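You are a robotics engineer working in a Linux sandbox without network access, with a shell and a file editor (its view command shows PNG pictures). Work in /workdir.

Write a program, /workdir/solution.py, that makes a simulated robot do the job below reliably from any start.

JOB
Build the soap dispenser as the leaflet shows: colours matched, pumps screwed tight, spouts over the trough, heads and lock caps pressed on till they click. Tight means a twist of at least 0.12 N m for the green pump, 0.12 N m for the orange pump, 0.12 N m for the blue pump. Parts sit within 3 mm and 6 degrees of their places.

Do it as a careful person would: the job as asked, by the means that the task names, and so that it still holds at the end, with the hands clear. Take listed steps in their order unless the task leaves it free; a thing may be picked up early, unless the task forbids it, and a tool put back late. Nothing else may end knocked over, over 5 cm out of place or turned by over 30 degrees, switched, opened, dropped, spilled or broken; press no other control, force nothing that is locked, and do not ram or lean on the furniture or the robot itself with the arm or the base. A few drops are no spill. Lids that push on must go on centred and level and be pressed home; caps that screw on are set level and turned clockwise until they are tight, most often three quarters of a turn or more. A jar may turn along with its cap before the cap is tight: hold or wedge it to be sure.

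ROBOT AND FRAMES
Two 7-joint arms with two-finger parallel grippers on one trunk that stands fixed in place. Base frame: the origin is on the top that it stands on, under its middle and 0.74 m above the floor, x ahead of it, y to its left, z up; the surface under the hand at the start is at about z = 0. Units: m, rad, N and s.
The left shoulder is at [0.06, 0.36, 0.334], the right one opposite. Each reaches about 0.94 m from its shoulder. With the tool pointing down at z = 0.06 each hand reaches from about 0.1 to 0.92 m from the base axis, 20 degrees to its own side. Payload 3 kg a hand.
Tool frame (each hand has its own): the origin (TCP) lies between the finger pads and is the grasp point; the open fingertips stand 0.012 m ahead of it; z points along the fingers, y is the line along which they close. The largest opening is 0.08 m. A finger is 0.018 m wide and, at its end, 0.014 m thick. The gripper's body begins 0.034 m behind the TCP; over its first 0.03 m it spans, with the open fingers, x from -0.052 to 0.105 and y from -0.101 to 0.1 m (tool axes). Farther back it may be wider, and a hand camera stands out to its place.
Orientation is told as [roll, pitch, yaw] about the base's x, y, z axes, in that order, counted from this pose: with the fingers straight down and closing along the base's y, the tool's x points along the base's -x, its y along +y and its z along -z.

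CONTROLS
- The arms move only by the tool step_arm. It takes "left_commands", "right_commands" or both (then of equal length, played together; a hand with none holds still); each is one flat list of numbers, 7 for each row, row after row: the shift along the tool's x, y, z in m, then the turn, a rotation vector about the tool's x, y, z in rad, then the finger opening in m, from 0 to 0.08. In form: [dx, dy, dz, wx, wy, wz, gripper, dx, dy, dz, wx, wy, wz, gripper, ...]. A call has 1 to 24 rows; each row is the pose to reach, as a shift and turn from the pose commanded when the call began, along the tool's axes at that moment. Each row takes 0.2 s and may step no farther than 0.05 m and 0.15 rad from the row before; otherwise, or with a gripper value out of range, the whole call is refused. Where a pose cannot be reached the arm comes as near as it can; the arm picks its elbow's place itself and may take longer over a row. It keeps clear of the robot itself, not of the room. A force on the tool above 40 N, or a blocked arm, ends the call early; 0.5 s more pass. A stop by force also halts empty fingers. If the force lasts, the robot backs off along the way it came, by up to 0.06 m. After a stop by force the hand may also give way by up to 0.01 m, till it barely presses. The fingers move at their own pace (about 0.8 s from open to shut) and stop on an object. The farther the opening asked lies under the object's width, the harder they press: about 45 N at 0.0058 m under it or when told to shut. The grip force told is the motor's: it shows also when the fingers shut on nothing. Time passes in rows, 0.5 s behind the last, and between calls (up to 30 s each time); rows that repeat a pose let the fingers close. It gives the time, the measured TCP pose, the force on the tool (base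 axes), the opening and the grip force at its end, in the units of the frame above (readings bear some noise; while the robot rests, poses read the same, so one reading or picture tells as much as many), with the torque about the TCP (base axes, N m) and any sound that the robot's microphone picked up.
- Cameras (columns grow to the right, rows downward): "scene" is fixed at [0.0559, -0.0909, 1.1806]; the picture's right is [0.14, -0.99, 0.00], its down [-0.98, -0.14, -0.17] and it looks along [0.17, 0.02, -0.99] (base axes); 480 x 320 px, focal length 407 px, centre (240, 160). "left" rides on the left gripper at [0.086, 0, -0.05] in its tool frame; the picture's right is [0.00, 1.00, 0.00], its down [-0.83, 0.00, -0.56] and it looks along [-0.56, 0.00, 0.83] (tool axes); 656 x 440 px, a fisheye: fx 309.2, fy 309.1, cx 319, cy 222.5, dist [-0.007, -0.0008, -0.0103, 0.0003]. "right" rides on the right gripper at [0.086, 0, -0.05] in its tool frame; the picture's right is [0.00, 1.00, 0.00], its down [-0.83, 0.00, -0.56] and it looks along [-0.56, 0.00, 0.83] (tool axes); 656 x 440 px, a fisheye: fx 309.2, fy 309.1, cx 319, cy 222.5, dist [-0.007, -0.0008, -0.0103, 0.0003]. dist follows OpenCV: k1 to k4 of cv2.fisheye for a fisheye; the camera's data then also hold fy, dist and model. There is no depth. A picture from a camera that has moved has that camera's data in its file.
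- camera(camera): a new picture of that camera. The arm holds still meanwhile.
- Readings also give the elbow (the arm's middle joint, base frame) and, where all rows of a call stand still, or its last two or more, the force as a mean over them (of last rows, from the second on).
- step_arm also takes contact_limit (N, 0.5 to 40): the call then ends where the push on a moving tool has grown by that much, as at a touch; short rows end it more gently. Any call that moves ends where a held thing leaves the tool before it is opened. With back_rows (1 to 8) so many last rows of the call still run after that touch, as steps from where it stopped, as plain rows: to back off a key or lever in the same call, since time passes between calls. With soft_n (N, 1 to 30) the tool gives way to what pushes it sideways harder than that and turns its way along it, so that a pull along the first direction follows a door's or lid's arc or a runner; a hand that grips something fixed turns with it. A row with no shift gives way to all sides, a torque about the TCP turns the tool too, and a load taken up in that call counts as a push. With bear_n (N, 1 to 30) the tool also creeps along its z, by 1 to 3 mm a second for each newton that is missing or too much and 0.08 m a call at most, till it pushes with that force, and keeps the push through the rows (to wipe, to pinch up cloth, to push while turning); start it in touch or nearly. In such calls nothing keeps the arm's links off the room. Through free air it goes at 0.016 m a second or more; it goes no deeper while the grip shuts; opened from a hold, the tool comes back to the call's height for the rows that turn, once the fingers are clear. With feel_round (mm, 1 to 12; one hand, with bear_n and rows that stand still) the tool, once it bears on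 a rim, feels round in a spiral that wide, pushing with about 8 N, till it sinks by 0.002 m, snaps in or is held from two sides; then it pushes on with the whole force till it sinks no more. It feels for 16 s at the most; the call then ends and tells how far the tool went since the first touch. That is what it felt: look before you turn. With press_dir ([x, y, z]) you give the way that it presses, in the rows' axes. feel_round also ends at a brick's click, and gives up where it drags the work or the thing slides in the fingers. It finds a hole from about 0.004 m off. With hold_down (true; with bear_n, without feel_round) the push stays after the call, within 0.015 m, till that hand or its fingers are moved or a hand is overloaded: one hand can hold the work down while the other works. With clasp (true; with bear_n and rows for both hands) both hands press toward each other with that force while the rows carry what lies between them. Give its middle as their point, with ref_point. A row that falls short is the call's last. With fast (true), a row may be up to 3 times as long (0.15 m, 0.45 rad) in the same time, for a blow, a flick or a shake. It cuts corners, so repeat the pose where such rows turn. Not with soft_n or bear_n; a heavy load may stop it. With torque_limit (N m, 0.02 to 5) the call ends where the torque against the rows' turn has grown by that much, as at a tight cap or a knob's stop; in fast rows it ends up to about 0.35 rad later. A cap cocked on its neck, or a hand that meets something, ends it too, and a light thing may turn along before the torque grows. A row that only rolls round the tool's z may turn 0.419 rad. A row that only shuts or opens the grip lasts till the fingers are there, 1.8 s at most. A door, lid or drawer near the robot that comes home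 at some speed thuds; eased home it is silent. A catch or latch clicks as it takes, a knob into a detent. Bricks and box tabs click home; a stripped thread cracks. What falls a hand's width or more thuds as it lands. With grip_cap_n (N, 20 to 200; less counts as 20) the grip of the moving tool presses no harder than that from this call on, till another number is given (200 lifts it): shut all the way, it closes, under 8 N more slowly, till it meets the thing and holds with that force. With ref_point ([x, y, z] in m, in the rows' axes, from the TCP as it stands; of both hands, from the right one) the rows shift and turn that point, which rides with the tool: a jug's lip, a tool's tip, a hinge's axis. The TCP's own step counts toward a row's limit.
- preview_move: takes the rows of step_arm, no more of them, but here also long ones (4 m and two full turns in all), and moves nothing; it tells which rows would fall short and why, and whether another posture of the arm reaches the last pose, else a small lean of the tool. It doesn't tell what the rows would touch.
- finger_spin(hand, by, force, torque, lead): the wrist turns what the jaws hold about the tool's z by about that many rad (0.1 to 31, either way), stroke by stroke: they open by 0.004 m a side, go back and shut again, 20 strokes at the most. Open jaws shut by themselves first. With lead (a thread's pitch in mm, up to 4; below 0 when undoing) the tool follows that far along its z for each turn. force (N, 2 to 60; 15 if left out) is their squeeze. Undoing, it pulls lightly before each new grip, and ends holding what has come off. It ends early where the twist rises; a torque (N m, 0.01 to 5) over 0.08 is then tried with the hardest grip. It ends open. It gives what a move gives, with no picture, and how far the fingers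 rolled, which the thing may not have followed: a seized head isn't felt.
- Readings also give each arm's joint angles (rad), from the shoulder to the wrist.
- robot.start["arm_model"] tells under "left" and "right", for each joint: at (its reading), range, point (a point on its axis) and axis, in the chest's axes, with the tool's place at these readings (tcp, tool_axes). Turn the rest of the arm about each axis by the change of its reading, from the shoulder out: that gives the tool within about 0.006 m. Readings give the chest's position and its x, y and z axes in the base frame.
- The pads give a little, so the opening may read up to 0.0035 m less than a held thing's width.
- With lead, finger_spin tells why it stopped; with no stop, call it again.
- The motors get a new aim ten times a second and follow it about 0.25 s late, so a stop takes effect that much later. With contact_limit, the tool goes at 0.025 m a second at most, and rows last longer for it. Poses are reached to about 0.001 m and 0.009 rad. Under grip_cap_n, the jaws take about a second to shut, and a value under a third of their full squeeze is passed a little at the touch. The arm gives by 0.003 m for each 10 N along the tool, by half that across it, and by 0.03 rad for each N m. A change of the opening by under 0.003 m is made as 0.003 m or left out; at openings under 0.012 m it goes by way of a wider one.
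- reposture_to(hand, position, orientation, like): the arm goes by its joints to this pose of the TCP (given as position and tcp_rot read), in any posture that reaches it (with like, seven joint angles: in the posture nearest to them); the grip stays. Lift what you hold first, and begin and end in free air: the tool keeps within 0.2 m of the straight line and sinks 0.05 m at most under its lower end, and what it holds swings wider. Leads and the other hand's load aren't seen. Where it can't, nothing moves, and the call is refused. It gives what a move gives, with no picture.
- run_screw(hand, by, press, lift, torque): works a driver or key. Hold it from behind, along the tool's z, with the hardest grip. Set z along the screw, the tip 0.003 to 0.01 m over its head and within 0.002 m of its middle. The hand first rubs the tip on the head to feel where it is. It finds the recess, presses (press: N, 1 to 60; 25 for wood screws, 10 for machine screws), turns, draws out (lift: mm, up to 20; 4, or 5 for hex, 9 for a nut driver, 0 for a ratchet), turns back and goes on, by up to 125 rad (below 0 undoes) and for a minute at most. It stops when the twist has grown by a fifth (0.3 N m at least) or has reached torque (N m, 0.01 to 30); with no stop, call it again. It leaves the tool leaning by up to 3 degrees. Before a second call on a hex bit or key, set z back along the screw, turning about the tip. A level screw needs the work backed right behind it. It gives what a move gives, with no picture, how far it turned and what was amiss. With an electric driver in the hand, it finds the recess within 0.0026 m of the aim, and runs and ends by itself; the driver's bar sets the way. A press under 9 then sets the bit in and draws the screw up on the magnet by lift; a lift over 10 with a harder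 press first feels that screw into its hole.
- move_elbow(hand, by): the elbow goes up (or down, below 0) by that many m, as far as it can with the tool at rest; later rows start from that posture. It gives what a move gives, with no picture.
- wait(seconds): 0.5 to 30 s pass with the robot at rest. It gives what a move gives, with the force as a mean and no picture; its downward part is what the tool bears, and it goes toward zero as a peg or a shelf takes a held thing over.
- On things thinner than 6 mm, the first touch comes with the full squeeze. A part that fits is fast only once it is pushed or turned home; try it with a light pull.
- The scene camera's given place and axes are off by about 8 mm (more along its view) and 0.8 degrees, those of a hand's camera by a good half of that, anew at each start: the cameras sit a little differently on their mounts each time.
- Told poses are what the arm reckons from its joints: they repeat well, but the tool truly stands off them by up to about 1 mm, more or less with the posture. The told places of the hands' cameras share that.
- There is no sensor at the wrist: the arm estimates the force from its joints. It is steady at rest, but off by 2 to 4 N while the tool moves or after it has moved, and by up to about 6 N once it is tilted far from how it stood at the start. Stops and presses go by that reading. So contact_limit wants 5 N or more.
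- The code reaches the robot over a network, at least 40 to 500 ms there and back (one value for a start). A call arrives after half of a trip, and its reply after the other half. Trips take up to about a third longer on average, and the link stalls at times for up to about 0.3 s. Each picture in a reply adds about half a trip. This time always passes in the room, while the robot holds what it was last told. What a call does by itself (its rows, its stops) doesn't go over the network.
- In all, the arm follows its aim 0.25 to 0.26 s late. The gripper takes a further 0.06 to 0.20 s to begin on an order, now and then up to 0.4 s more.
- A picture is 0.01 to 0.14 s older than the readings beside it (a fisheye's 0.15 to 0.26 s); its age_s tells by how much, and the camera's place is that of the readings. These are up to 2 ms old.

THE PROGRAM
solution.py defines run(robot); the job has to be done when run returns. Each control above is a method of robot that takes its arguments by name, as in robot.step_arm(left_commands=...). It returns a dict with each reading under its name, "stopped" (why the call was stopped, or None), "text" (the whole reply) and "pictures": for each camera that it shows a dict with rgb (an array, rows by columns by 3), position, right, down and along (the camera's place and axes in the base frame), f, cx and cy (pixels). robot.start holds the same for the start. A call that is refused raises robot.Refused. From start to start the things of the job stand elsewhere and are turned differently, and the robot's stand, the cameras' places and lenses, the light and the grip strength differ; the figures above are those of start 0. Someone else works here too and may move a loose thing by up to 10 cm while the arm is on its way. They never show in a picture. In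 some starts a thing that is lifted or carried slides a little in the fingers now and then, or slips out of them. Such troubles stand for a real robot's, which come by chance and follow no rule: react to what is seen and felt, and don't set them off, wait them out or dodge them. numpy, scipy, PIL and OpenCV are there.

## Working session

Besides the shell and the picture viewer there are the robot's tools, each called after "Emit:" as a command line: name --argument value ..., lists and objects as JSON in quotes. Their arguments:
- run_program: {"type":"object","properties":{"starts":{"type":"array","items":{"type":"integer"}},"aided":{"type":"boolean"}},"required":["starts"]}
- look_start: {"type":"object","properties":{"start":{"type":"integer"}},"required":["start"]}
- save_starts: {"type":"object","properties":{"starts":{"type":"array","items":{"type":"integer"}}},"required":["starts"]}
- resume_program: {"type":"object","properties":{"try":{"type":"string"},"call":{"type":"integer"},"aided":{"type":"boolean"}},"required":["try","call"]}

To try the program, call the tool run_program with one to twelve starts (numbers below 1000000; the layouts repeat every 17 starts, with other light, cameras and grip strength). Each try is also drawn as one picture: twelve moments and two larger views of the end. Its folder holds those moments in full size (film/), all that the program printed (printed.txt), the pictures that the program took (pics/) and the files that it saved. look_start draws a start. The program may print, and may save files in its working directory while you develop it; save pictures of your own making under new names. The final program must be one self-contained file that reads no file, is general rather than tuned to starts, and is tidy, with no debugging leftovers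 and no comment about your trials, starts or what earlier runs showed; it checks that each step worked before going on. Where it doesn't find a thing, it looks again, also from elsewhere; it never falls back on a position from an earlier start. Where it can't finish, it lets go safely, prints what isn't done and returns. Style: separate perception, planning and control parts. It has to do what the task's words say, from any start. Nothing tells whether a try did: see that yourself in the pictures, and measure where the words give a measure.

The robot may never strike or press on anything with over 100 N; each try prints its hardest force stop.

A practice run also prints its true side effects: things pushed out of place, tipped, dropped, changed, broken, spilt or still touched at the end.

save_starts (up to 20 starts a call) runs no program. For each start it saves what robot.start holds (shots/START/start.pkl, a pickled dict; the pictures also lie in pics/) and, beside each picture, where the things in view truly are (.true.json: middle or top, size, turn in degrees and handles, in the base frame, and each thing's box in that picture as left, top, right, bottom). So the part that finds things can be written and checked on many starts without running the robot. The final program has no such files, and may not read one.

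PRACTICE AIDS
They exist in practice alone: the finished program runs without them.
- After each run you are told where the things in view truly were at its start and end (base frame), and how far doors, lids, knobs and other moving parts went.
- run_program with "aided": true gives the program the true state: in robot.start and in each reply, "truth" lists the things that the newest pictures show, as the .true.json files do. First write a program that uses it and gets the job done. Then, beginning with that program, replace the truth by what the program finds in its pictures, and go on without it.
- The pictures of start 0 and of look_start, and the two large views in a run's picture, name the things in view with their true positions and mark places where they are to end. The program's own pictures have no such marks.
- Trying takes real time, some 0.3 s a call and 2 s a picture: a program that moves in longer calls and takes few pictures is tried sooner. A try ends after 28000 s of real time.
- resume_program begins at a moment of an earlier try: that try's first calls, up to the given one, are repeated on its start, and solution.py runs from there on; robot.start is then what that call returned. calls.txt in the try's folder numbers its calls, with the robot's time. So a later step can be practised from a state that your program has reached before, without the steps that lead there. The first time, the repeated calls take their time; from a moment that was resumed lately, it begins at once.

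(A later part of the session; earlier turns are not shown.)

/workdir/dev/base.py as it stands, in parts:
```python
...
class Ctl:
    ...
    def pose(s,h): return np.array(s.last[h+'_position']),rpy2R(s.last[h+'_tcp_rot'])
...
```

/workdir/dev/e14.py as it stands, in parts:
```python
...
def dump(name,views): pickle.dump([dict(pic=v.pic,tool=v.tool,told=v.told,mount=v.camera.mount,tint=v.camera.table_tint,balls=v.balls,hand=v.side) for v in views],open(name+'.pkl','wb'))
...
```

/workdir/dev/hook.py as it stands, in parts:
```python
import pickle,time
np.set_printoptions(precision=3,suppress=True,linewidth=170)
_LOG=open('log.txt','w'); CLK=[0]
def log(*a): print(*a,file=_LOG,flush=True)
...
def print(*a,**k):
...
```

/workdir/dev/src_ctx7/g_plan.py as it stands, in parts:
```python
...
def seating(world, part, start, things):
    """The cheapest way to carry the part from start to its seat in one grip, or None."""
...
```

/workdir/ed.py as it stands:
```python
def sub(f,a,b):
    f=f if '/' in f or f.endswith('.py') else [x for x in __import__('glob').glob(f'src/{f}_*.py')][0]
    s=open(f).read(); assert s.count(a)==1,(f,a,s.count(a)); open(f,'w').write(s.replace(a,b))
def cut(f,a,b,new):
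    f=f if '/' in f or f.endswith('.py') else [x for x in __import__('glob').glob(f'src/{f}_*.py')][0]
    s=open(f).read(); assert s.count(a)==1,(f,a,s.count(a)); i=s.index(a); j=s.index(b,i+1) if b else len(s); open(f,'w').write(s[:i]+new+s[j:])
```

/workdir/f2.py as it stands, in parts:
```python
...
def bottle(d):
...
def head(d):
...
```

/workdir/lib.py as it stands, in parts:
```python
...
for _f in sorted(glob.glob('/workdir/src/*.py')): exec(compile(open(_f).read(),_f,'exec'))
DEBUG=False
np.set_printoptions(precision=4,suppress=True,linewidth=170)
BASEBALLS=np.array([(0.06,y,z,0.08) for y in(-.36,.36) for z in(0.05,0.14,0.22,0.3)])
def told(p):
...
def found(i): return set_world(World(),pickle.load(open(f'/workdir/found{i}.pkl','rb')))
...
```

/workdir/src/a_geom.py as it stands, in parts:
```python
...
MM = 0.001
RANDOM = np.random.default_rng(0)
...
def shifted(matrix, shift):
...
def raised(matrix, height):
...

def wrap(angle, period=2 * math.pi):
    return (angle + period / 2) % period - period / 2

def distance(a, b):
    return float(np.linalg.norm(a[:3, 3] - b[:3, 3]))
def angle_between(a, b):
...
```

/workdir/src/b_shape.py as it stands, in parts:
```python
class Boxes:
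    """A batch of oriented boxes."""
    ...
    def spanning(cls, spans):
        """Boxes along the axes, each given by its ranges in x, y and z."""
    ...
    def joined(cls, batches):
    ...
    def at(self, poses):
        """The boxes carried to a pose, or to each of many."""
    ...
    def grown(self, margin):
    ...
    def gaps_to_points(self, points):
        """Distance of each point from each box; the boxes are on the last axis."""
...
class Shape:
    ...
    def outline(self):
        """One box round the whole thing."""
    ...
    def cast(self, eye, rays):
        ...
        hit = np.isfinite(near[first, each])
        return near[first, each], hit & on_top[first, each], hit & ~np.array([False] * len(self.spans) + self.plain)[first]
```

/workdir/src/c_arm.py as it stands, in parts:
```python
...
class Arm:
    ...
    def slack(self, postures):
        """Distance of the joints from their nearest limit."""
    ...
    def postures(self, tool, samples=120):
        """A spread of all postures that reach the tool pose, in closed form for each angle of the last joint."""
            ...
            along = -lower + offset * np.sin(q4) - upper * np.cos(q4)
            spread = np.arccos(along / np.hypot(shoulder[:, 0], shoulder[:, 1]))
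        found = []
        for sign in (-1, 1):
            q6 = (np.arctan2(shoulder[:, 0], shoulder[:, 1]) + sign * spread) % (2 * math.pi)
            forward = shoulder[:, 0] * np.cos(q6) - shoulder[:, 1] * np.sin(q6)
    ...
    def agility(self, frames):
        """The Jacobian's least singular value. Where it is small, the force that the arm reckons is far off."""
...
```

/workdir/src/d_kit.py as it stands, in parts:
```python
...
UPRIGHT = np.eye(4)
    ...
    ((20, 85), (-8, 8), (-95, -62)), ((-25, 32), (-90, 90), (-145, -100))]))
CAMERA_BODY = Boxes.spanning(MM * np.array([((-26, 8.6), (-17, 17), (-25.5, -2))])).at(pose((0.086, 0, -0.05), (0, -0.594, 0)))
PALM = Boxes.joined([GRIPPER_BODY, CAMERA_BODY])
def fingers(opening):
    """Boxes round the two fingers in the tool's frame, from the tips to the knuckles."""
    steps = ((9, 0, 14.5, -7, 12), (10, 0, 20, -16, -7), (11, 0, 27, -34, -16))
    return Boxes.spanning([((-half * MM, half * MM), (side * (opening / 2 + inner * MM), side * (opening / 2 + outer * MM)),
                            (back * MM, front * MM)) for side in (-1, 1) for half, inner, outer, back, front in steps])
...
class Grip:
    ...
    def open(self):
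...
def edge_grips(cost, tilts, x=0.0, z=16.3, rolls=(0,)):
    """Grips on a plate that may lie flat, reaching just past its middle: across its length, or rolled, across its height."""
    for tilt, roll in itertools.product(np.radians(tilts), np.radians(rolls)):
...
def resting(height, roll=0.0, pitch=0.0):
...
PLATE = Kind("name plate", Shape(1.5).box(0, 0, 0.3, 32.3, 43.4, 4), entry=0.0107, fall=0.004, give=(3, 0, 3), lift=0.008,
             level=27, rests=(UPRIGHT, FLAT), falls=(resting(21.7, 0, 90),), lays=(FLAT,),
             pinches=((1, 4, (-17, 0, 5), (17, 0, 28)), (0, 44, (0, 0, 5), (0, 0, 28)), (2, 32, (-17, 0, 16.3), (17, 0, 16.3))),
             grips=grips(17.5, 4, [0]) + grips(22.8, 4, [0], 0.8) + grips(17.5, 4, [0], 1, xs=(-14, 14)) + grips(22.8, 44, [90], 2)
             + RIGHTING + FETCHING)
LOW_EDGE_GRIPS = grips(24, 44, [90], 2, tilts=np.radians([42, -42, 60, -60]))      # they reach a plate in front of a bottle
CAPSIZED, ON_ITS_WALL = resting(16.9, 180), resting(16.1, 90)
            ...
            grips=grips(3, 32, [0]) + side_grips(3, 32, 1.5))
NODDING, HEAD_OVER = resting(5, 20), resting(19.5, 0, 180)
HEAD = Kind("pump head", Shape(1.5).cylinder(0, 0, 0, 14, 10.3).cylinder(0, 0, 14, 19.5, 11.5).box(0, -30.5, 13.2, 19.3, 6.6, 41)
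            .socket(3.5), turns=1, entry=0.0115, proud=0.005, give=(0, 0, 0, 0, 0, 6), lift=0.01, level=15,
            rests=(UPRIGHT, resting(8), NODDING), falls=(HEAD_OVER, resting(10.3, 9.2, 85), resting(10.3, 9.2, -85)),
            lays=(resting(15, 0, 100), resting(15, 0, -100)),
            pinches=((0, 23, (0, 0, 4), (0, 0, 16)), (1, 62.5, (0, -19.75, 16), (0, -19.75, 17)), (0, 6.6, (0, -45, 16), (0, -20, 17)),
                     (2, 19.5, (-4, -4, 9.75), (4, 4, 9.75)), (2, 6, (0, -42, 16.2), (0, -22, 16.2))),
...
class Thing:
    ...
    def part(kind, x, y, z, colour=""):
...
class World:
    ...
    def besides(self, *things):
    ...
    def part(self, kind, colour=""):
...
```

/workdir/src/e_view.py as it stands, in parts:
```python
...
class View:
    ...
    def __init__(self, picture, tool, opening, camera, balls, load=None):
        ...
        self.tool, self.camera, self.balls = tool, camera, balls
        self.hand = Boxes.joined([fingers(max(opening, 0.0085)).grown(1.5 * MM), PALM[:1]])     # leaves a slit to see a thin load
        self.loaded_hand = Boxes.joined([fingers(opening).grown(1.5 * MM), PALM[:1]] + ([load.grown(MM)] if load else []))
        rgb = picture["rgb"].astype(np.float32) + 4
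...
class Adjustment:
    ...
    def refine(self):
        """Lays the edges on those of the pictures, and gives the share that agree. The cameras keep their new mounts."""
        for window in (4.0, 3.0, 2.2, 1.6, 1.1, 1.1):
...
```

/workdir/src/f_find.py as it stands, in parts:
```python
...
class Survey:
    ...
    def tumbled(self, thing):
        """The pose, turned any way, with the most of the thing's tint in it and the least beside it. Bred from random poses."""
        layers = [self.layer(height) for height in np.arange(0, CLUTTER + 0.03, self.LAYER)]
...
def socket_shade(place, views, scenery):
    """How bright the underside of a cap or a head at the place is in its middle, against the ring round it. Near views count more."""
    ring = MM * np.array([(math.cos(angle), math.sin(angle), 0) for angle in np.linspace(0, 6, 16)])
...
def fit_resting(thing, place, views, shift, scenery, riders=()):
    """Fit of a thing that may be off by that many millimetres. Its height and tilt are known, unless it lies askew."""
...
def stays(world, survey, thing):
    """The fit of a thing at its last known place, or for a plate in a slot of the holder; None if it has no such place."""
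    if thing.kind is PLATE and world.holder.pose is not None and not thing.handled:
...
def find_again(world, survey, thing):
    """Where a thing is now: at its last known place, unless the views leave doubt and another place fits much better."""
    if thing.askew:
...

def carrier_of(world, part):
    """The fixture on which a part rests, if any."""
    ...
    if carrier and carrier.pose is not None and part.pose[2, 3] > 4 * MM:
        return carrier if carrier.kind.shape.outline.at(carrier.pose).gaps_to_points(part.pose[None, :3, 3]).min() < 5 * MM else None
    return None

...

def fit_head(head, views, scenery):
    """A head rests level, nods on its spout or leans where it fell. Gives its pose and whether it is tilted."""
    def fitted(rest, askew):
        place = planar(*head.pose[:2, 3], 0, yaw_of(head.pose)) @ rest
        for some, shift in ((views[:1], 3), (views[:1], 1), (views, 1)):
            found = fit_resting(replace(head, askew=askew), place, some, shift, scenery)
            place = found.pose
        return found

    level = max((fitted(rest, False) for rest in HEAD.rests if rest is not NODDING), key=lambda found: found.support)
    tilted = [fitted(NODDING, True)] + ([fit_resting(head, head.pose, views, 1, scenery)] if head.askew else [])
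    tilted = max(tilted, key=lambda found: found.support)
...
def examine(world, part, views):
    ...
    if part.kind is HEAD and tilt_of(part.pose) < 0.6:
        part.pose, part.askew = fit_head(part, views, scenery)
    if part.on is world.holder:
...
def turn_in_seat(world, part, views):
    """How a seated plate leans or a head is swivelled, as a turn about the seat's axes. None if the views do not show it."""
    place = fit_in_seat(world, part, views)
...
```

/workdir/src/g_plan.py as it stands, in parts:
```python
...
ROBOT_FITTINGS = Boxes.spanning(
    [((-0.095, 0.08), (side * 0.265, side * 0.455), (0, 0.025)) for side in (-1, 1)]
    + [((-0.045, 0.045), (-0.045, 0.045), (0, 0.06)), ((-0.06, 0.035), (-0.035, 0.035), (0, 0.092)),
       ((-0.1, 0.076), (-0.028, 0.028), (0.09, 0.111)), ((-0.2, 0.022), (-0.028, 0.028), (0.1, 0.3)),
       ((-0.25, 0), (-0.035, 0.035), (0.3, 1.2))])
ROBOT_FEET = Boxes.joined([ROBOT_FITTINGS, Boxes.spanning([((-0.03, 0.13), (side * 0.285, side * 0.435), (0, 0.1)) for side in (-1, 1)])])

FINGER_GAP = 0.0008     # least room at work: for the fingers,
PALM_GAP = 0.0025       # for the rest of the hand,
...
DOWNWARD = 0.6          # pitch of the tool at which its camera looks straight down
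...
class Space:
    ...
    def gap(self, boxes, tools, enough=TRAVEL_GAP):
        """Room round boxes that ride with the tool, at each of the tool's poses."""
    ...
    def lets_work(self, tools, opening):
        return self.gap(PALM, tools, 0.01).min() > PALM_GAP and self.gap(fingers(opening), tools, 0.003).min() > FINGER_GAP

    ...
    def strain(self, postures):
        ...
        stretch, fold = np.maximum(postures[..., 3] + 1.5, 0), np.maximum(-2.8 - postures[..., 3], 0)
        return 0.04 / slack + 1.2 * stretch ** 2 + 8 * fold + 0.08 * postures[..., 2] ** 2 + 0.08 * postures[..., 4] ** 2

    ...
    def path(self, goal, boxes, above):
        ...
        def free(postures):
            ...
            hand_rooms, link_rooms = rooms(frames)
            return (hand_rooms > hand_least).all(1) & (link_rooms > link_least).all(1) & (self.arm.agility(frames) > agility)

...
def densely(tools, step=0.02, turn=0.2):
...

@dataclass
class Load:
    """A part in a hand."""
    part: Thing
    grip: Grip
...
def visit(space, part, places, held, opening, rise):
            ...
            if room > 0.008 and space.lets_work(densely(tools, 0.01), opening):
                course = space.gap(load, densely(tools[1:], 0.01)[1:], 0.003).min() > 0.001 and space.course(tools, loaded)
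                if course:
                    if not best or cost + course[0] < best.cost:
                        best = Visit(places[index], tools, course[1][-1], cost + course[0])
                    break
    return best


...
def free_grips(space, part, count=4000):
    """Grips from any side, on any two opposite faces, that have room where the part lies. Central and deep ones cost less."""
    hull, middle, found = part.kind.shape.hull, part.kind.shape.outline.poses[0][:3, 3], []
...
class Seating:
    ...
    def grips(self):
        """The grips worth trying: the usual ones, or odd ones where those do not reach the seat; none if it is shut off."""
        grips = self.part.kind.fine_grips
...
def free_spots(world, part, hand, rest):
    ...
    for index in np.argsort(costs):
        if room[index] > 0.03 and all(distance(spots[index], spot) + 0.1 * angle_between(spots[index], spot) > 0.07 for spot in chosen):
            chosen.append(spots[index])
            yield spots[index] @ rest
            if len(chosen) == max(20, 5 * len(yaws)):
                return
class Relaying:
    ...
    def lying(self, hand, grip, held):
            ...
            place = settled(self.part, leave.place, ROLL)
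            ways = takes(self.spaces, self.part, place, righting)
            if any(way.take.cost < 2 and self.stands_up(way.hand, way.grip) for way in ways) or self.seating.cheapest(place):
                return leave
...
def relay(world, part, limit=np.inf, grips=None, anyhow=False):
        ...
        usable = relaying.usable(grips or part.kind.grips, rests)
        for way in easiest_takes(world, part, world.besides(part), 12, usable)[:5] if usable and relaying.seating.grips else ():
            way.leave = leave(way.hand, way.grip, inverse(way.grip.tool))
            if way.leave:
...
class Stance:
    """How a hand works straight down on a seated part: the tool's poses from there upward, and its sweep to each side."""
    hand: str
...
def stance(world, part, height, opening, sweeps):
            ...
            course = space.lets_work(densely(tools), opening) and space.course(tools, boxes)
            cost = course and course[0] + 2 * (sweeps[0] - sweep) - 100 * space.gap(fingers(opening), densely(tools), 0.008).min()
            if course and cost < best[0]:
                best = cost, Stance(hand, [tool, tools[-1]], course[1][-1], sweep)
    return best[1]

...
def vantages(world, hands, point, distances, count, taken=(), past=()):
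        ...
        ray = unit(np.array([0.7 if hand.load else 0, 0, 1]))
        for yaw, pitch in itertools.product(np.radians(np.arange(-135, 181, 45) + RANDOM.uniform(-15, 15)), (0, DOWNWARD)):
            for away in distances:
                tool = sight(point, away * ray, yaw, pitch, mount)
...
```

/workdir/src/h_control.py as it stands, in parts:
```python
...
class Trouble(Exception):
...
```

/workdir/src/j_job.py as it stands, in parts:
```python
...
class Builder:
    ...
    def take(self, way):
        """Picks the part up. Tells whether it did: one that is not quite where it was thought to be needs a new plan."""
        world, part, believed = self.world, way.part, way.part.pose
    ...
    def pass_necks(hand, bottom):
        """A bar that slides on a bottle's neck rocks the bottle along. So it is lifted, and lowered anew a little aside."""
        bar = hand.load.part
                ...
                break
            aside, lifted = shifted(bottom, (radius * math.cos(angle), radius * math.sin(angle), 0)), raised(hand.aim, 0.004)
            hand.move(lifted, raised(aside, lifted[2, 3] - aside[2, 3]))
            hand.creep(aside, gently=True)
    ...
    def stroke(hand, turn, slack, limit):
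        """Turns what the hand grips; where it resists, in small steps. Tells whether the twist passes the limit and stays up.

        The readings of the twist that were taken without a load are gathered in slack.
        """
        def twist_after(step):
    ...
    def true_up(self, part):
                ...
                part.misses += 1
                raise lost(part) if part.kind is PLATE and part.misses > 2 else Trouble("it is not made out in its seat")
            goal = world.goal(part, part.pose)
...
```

```bash
cd /workdir && cp -r src src_bak1 && cat > e.py <<'EOF'
from ed import *
cut('a','def wrap(','def distance(','')
sub('dev/hook.py',"import pickle,time\n","import pickle,time\ndef wrap(angle,period=2*math.pi): return (angle+period/2)%period-period/2\n")
sub('lib.py',"DEBUG=False\n","DEBUG=False\ndef wrap(angle,period=2*math.pi): return (angle+period/2)%period-period/2\n")
sub('b','''        return near[first, each], hit & on_top[first, each], hit & ~np.array([False] * len(self.spans) + self.plain)[first]''',
'''        plain = np.array([False] * len(self.spans) + self.plain)
        return near[first, each], hit & on_top[first, each], hit & ~plain[first]''')
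sub('c','spread = np.arccos(along','swing = np.arccos(along'); sub('c','sign * spread)','sign * swing)')
sub('d','''CAMERA_BODY = Boxes.spanning(MM * np.array([((-26, 8.6), (-17, 17), (-25.5, -2))])).at(pose((0.086, 0, -0.05), (0, -0.594, 0)))''',
'''CAMERA_MOUNT = pose((0.086, 0, -0.05), (0, -0.594, 0))
CAMERA_BODY = Boxes.spanning(MM * np.array([((-26, 8.6), (-17, 17), (-25.5, -2))])).at(CAMERA_MOUNT)''')
cut('d','    return Boxes.spanning([((-half * MM','\n\n\n@dataclass','''    return Boxes.spanning([(MM * np.array([-half, half]), side * (opening / 2 + MM * np.array([0, thick])),
                            MM * np.array([back, front])) for side in (-1, 1) for half, thick, back, front in steps])''')
sub('d','steps = ((9, 0, 14.5, -7, 12), (10, 0, 20, -16, -7), (11, 0, 27, -34, -16))','steps = ((9, 14.5, -7, 12), (10, 20, -16, -7), (11, 27, -34, -16))')
sub('d','''"""Grips on a plate that may lie flat, reaching just past its middle: across its length, or rolled, across its height."""''',
'''"""Grips that reach just past the middle of a flat plate: across its length, or rolled, across its height."""''')
sub('d','''LOW_EDGE_GRIPS = grips(24, 44, [90], 2, tilts=np.radians([42, -42, 60, -60]))      # they reach a plate in front of a bottle''',
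'''LOW_EDGE_GRIPS = grips(24, 44, [90], 2, tilts=np.radians([42, -42, 60, -60]))   # for a plate in front of a bottle''')
sub('e','''        self.hand = Boxes.joined([fingers(max(opening, 0.0085)).grown(1.5 * MM), PALM[:1]])     # leaves a slit to see a thin load
''','''        slit = max(opening, 0.0085)     # wide enough to see a thin load
        self.hand = Boxes.joined([fingers(slit).grown(1.5 * MM), PALM[:1]])
''')
sub('e','''"""Lays the edges on those of the pictures, and gives the share that agree. The cameras keep their new mounts."""''',
'''"""Lays the edges on those of the pictures and gives the share that agree. The cameras keep the result."""''')
sub('f','''"""The pose, turned any way, with the most of the thing's tint in it and the least beside it. Bred from random poses."""''',
'''"""The pose with the most of the thing's tint in it and the least beside it, bred from random poses."""''')
sub('f','''"""How bright the underside of a cap or a head at the place is in its middle, against the ring round it. Near views count more."""''',
'''"""How bright the underside of a cap or a head at the place is in its middle, against the ring round it."""''')
sub('f','''"""The fit of a thing at its last known place, or for a plate in a slot of the holder; None if it has no such place."""''',
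'''"""The fit of a thing at its last known place, or for a plate in a slot of the holder; None if there is none."""''')
sub('f','''"""Where a thing is now: at its last known place, unless the views leave doubt and another place fits much better."""''',
'''"""Where a thing is now: at its last known place, unless the views leave doubt and another fits much better."""''')
sub('f','''        return carrier if carrier.kind.shape.outline.at(carrier.pose).gaps_to_points(part.pose[None, :3, 3]).min() < 5 * MM else None
''','''        return carrier if over(carrier, part.pose) else None
''')
sub('f','''def carrier_of(''','''def over(fixture, place):
    """Whether the place is on or in the fixture, or within a few millimetres of it."""
    return fixture.kind.shape.outline.at(fixture.pose).gaps_to_points(place[None, :3, 3]).min() < 5 * MM


def carrier_of(''')
sub('f','''"""How a seated plate leans or a head is swivelled, as a turn about the seat's axes. None if the views do not show it."""''',
'''"""How a seated plate leans or a head is swivelled, as a turn about the seat's axes; None if it is not seen."""''')
sub('f','''def fit_head(head, views, scenery):
    """A head rests level, nods on its spout or leans where it fell. Gives its pose and whether it is tilted."""
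''','''def fit_head(world, head, views):
    """A head rests level, nods on its spout or leans where it fell. Gives its pose and whether it is tilted."""
''')
sub('f','''            found = fit_resting(replace(head, askew=askew), place, some, shift, scenery)
''','''            found = fit_resting(replace(head, askew=askew), place, some, shift, scenery)
''')
sub('f','''    level = max((fitted(rest, False) for rest in HEAD.rests if rest is not NODDING), key=lambda found: found.support)
''','''    scenery = world.besides(head)
    boarded = not head.handled or world.board.pose is None or over(world.board, head.pose)
    level = max((fitted(rest, False) for rest in [UPRIGHT] + [ON_THE_BOARD] * boarded), key=lambda found: found.support)
''')
sub('f','fit_head(part, views, scenery)','fit_head(world, part, views)')
sub('d','NODDING, HEAD_OVER = resting(5, 20), resting(19.5, 0, 180)','ON_THE_BOARD, NODDING, HEAD_OVER = resting(8), resting(5, 20), resting(19.5, 0, 180)')
sub('d','rests=(UPRIGHT, resting(8), NODDING)','rests=(UPRIGHT, ON_THE_BOARD, NODDING)')
sub('g','''ROBOT_FEET = Boxes.joined([ROBOT_FITTINGS, Boxes.spanning([((-0.03, 0.13), (side * 0.285, side * 0.435), (0, 0.1)) for side in (-1, 1)])])''',
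'''ARM_FEET = Boxes.spanning([((-0.03, 0.13), (side * 0.285, side * 0.435), (0, 0.1)) for side in (-1, 1)])
ROBOT_FEET = Boxes.joined([ROBOT_FITTINGS, ARM_FEET])''')
sub('g','''        return self.gap(PALM, tools, 0.01).min() > PALM_GAP and self.gap(fingers(opening), tools, 0.003).min() > FINGER_GAP''',
'''        return (self.gap(PALM, tools, 0.01).min() > PALM_GAP
                and self.gap(fingers(opening), tools, 0.003).min() > FINGER_GAP)''')
sub('g','''        return 0.04 / slack + 1.2 * stretch ** 2 + 8 * fold + 0.08 * postures[..., 2] ** 2 + 0.08 * postures[..., 4] ** 2''',
'''        twist = postures[..., 2] ** 2 + postures[..., 4] ** 2
        return 0.04 / slack + 1.2 * stretch ** 2 + 8 * fold + 0.08 * twist''')
sub('g','''            return (hand_rooms > hand_least).all(1) & (link_rooms > link_least).all(1) & (self.arm.agility(frames) > agility)''',
'''            roomy = (hand_rooms > hand_least).all(1) & (link_rooms > link_least).all(1)
            return roomy & (self.arm.agility(frames) > agility)''')
sub('g','''                course = space.gap(load, densely(tools[1:], 0.01)[1:], 0.003).min() > 0.001 and space.course(tools, loaded)
''','''                comes_free = space.gap(load, densely(tools[1:], 0.01)[1:], 0.003).min() > 0.001
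                course = comes_free and space.course(tools, loaded)
''')
sub('g','''"""Grips from any side, on any two opposite faces, that have room where the part lies. Central and deep ones cost less."""''',
'''"""Grips from any side on two opposite faces that have room where the part lies. Central, deep ones cost less."""''')
sub('g','''"""The grips worth trying: the usual ones, or odd ones where those do not reach the seat; none if it is shut off."""''',
'''"""The usual grips, or odd ones where those do not reach the seat; none if it is shut off."""''')
sub('g','''        if room[index] > 0.03 and all(distance(spots[index], spot) + 0.1 * angle_between(spots[index], spot) > 0.07 for spot in chosen):
            chosen.append(spots[index])
            yield spots[index] @ rest
''','''        spot = spots[index]
        if room[index] > 0.03 and all(distance(spot, old) + 0.1 * angle_between(spot, old) > 0.07 for old in chosen):
            chosen.append(spot)
            yield spot @ rest
''')
sub('g','''            ways = takes(self.spaces, self.part, place, righting)
            if any(way.take.cost < 2 and self.stands_up(way.hand, way.grip) for way in ways) or self.seating.cheapest(place):''',
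'''            ways = (way for way in takes(self.spaces, self.part, place, righting) if way.take.cost < 2)
            if any(self.stands_up(way.hand, way.grip) for way in ways) or self.seating.cheapest(place):''')
sub('g','''        for way in easiest_takes(world, part, world.besides(part), 12, usable)[:5] if usable and relaying.seating.grips else ():
''','''        if not usable or not relaying.seating.grips:
            continue
        for way in easiest_takes(world, part, world.besides(part), 12, usable)[:5]:
''')
sub('g','''"""How a hand works straight down on a seated part: the tool's poses from there upward, and its sweep to each side."""''',
'''"""How a hand works straight down on a seated part: the tool's poses from there upward, and its sweep each way."""''')
sub('g','''            cost = course and course[0] + 2 * (sweeps[0] - sweep) - 100 * space.gap(fingers(opening), densely(tools), 0.008).min()
            if course and cost < best[0]:
                best = cost, Stance(hand, [tool, tools[-1]], course[1][-1], sweep)
''','''            if course:
                room = space.gap(fingers(opening), densely(tools), 0.008).min()
                cost = course[0] + 2 * (sweeps[0] - sweep) - 100 * room
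                if cost < best[0]:
                    best = cost, Stance(hand, [tool, tools[-1]], course[1][-1], sweep)
''')
sub('g','''        for yaw, pitch in itertools.product(np.radians(np.arange(-135, 181, 45) + RANDOM.uniform(-15, 15)), (0, DOWNWARD)):
''','''        yaws = np.radians(np.arange(-135, 181, 45) + RANDOM.uniform(-15, 15))
        for yaw, pitch in itertools.product(yaws, (0, DOWNWARD)):
''')
sub('j','''"""Picks the part up. Tells whether it did: one that is not quite where it was thought to be needs a new plan."""''',
'''"""Picks the part up and tells whether it did. One that is not where it was thought to be needs a new plan."""''')
sub('j','''"""A bar that slides on a bottle's neck rocks the bottle along. So it is lifted, and lowered anew a little aside."""''',
'''"""A bar that slides on a bottle's neck rocks the bottle. So it is lifted, and lowered anew a little aside."""''')
sub('j','''            aside, lifted = shifted(bottom, (radius * math.cos(angle), radius * math.sin(angle), 0)), raised(hand.aim, 0.004)
''','''            aside = shifted(bottom, (radius * math.cos(angle), radius * math.sin(angle), 0))
            lifted = raised(hand.aim, 0.004)
''')
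sub('j','''        """Turns what the hand grips; where it resists, in small steps. Tells whether the twist passes the limit and stays up.

        The readings of the twist that were taken without a load are gathered in slack.
''','''        """Turns what the hand grips; where it resists, in small steps.

        Tells whether the twist passes the limit and stays up. Its readings without a load are gathered in slack.
''')
sub('j','''                raise lost(part) if part.kind is PLATE and part.misses > 2 else Trouble("it is not made out in its seat")''',
'''                raise lost(part) if part.kind is PLATE and part.misses > 2 else Trouble("it is hard to make out")''')
EOF
python e.py
cat > wrapper.py <<'EOF'
import tokenize,glob,ast,io
W=120
for f in sorted(glob.glob('src/*.py')):
    s0=s=open(f).read(); skip=set()
    while True:
        L=s.split('\n'); bad=[i for i,l in enumerate(L) if len(l)>W and l not in skip]
        if not bad: break
        i=bad[0]; stack=[]; C=[]; prev=None
        toks=list(tokenize.generate_tokens(io.StringIO(s).readline))
        for k,t in enumerate(toks):
            if t.start[0]==i+1 and stack and prev is not None and prev.end[0]==i+1:
                pr=None
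                if t.string=='for': pr=0
                elif t.string=='if': pr=1
                elif prev.string==',': pr=2
                elif t.string in('and','or','else'): pr=3
                elif t.string in '+&' and t.type==tokenize.OP and t.string and prev.string not in '(,[=': pr=4
                elif t.string in '@*/' and t.type==tokenize.OP and t.string and prev.string not in '(,[=': pr=5
                if pr is not None:
                    col=stack[-1]; rest=L[i][t.start[1]:]
                    nxt=L[i+1]; join=False
                    if prev.end[1]<=W: C.append((col+len(rest)>W,len(stack),pr,-t.start[1],col,prev.end[1],t.start[1]))
            if t.type==tokenize.OP and t.string in '([{': stack.append(t.end[1])
            if t.type==tokenize.OP and t.string in ')]}': stack.pop()
            prev=t
            if t.start[0]>i+1: break
        C=[c for c in C if not c[0]]
        if not C: print('MANUAL',f,i+1,L[i]); skip.add(L[i]); continue
        _,_,_,_,col,a,b=min(C); L[i:i+1]=[L[i][:a],' '*col+L[i][b:]]; s='\n'.join(L)
    assert ast.dump(ast.parse(s))==ast.dump(ast.parse(s0)); open(f,'w').write(s)
EOF
cp -r src src_bak2; python wrapper.py; diff -r src_bak2 src | grep '^>' | cut -c2-
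```

```text
         self.spans.append(MM
                           * np.array([(x - length / 2, x + length / 2), (y - width / 2, y + width / 2), (low, high)]))
                  width * MM, cost + 1.5 * abs(tilt), drag * MM) for x in xs for drag in drags for yaw in yaws
             for tilt in tilts]
     return [grip for tilt in tilts
             for grip in grips(tips, width, [yaw + 180 * (tilt < 0)], cost, [aside], y, tilts=np.radians([tilt]))]
 FETCHING = [grip for x, z,
             rolls in ((0, 16, [0]), (0, 7, [0]), (0, 26, [0]), (0, 16.3, [90]), (13, 16.3, [90]), (-13, 16.3, [90]))
             for tilts, cost in (([90, -90], ROUGH), ([70, -70, 110, -110], ROUGH + 0.5))
             for grip in edge_grips(cost, tilts, x, z, rolls)]
 PLATE = Kind("name plate", Shape(1.5).box(0, 0, 0.3, 32.3, 43.4, 4), entry=0.0107, fall=0.004, give=(3, 0, 3),
              lift=0.008,
              pinches=((1, 4, (-17, 0, 5), (17, 0, 28)), (0, 44, (0, 0, 5), (0, 0, 28)),
                       (2, 32, (-17, 0, 16.3), (17, 0, 16.3))),
              grips=grips(17.5, 4, [0]) + grips(22.8, 4, [0], 0.8) + grips(17.5, 4, [0], 1, xs=(-14, 14))
              + grips(22.8, 44, [90], 2)
 BOTTLE = Kind("bottle",
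               Shape().box(0, 0, 0.7, 81.5, 44.6, 44.6).cylinder(0, 0, 81.5, 102, 11.6).hole(0, 0, 10, 102, 8.7),
               grips=grips(70, 46, [0]) + side_grips(68, 46, 0, tilts=(60, 75, 90))
               + grips(85, 23.2, [0, 22, 45, 68], ROUGH))
            pinches=((1, 46, (-110, 0, 3), (110, 0, 4)), (2, 6, (25, -15, 3.3), (41, 15, 3.3)),
                     (2, 6, (86, -15, 3.3), (102, 15, 3.3))),
            grips=grips(-5, 46, [0]) + grips(1, 46, [0], 0.8)
            + grips(-4, 46, [0], ROUGH, xs=(0, -45, 45), drags=(0, -13, 13))
 CAP = Kind("lock cap",
            Shape(1.2).cylinder(0, 0, 0, 15.4, 9.45).cylinder(0, 0, 15.4, 19.1, 6.6, foot=False, plain=True).socket(3.7),
             pinches=((1, 32, (0, 0, 4), (0, 0, 15)), (2, 19, (11, 0, 9.5), (13, 0, 9.5)),
                      (1, 7, (0, 0, 29), (0, 0, 33)),
 HEAD = Kind("pump head",
             Shape(1.5).cylinder(0, 0, 0, 14, 10.3).cylinder(0, 0, 14, 19.5, 11.5).box(0, -30.5, 13.2, 19.3, 6.6, 41)
             pinches=((0, 23, (0, 0, 4), (0, 0, 16)), (1, 62.5, (0, -19.75, 16), (0, -19.75, 17)),
                      (0, 6.6, (0, -45, 16), (0, -20, 17)),
 LEAFLET = Kind("leaflet", Shape(8.0).box(0, 153, -1, 0, 420, 306).solid(0, 158, -100, -8, 410, 286), turns=1,
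                matte=False,
         self.loaded_hand = Boxes.joined([fingers(opening).grown(1.5 * MM), PALM[:1]]
                                         + ([load.grown(MM)] if load else []))
         return np.maximum(likeness(self.raw_tint.at(pixels) - self.camera.table_tint, name),
                           0.6 * self.glare.at(pixels))
         hidden |= np.any((along > radii) & (along < depth[:, None])
                          & (np.sum(centres ** 2, 1) - along ** 2 < radii ** 2), 1)
         depths, upward, coloured = np.swapaxes([shape.cast(eye, rays + side * pixel * across) for side in (1, -1)], 0,
                                                1)
     group = [replace(thing, pose=place)] + [replace(rider, pose=place @ inverse(thing.pose) @ rider.pose)
                                             for rider in riders]
     shades = np.median([view.image.at(view.project(apply(view.tool, points)))
                         for view in views if view.camera is camera], 0)
         self.play = np.array([spread(6, 6, 0.5, 0.1, 0.1, 2)] * len(things)
                              + [spread(8, 0.003, 8, 0.7, 0.7, 0.7)] * len(self.cameras))
             scan = EdgeScan(thing, thing.pose, view,
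                             [other for other in self.things + self.scenery if other is not thing], reach)
             step = inverse(place) @ fit(self.things[index], place, [view], spread(6, 6, 7, 0.7, 0.7, 1.5),
                                         self.scenery).pose
             self.layers[height] = dict(zip(CLASSES,
                                            np.moveaxis(shown / (shown[..., :-1].sum(-1, keepdims=True) + 0.3), -1, 0)))
         for places, shares, low in ((xs, shown[:, abs(ys) < 0.5].mean(1), 0),
                                     (ys, shown[(xs > 0.1) & (xs < 0.7)].mean(0), -0.4)):
         views = [view for view in self.views
                  if view.within(view.project(point))[0] and not view.hidden(point, self.known)[0]]
         return fit_resting(thing, place, self.nearest(place), shift, self.known, self.seated
                            if thing.kind is STAND else ())
         centres = origin + voxel * np.transpose(np.unravel_index(RANDOM.choice(len(odds), 12000, p=odds / odds.sum()),
                                                                  volume.shape))
                  * Rotation.from_rotvec(RANDOM.normal(size=(12000, 3)) * RANDOM.uniform(0, 1, (12000, 1))
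                                         * (1.6, 0.6, 0)))
         return fit(thing, place, views, spread(shift, shift, shift, *turns), scenery,
                    place @ thing.kind.shape.outline.poses[0])
         place = fit(world.leaflet, place, views, spread(shift, shift, 0.5, 0.3, 0.2, shift / 6), [],
                     upright(place)).pose
     found = fit(stand, stand.pose, [view], spread(1.5, 1.5, 1, 0.3, 0.3, 0.6), world.besides(stand, *riders),
                 riders=riders)
         to_trunk = ball_gap(centres[..., WRIST_BALLS, :], BALL_RADII[WRIST_BALLS], centres[..., TRUNK_BALLS, :],
                             BALL_RADII[TRUNK_BALLS])
         for steps in (np.linalg.pinv(jacobians, 0.03)[..., :3],
                       np.linalg.pinv(jacobians[:, :3] * (np.arange(7) < 4), 0.03)):
     reached = [(crowding[index] + course[0], index) for index in fitting
                for course in [space.course([working[index]], loaded)] if course]
         tools = np.array([pose(point) @ across @ planar(yaw=math.pi * (index % 2)) @ pose(turn=(0, angle, 0))
                           @ planar(z=-back)
                           for index,
                           (point, back, angle) in enumerate(zip(points, backs, RANDOM.uniform(0, 2 * math.pi, count)))])
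     neighbours = sorted((other for other in loose if near(other, cramped, 0.1)),
                         key=lambda other: distance(other.pose, cramped.pose))
     return any(thing.kind.shape.cast(apply(inverse(thing.pose), eye), ray @ thing.pose[:3, :3])[0][0] < depth
                for thing in things)
         stations = [station for x in xs for y in ys
                     for station in vantages(self.world, self.crew, (x, y, 0), (0.35,), 1)]
```

```bash
cd /workdir && wc -l src/*.py && cat mk.sh && python unused.py
```

```text
    99 src/a_geom.py
   201 src/b_shape.py
   105 src/c_arm.py
   354 src/d_kit.py
   357 src/e_view.py
   520 src/f_find.py
   649 src/g_plan.py
   198 src/h_control.py
    96 src/i_scout.py
   420 src/j_job.py
  2999 total
#!/bin/sh
# usage: mk.sh [dev files...]
cd /workdir; { for f in src/*.py; do cat $f; printf '\n\n'; done; for f in "$@"; do cat $f; done; } > solution.py
unused run 3011
undefined set()
{100: 317, 110: 168, 120: 0, 125: 0, 130: 0, 135: 0} 3020
```

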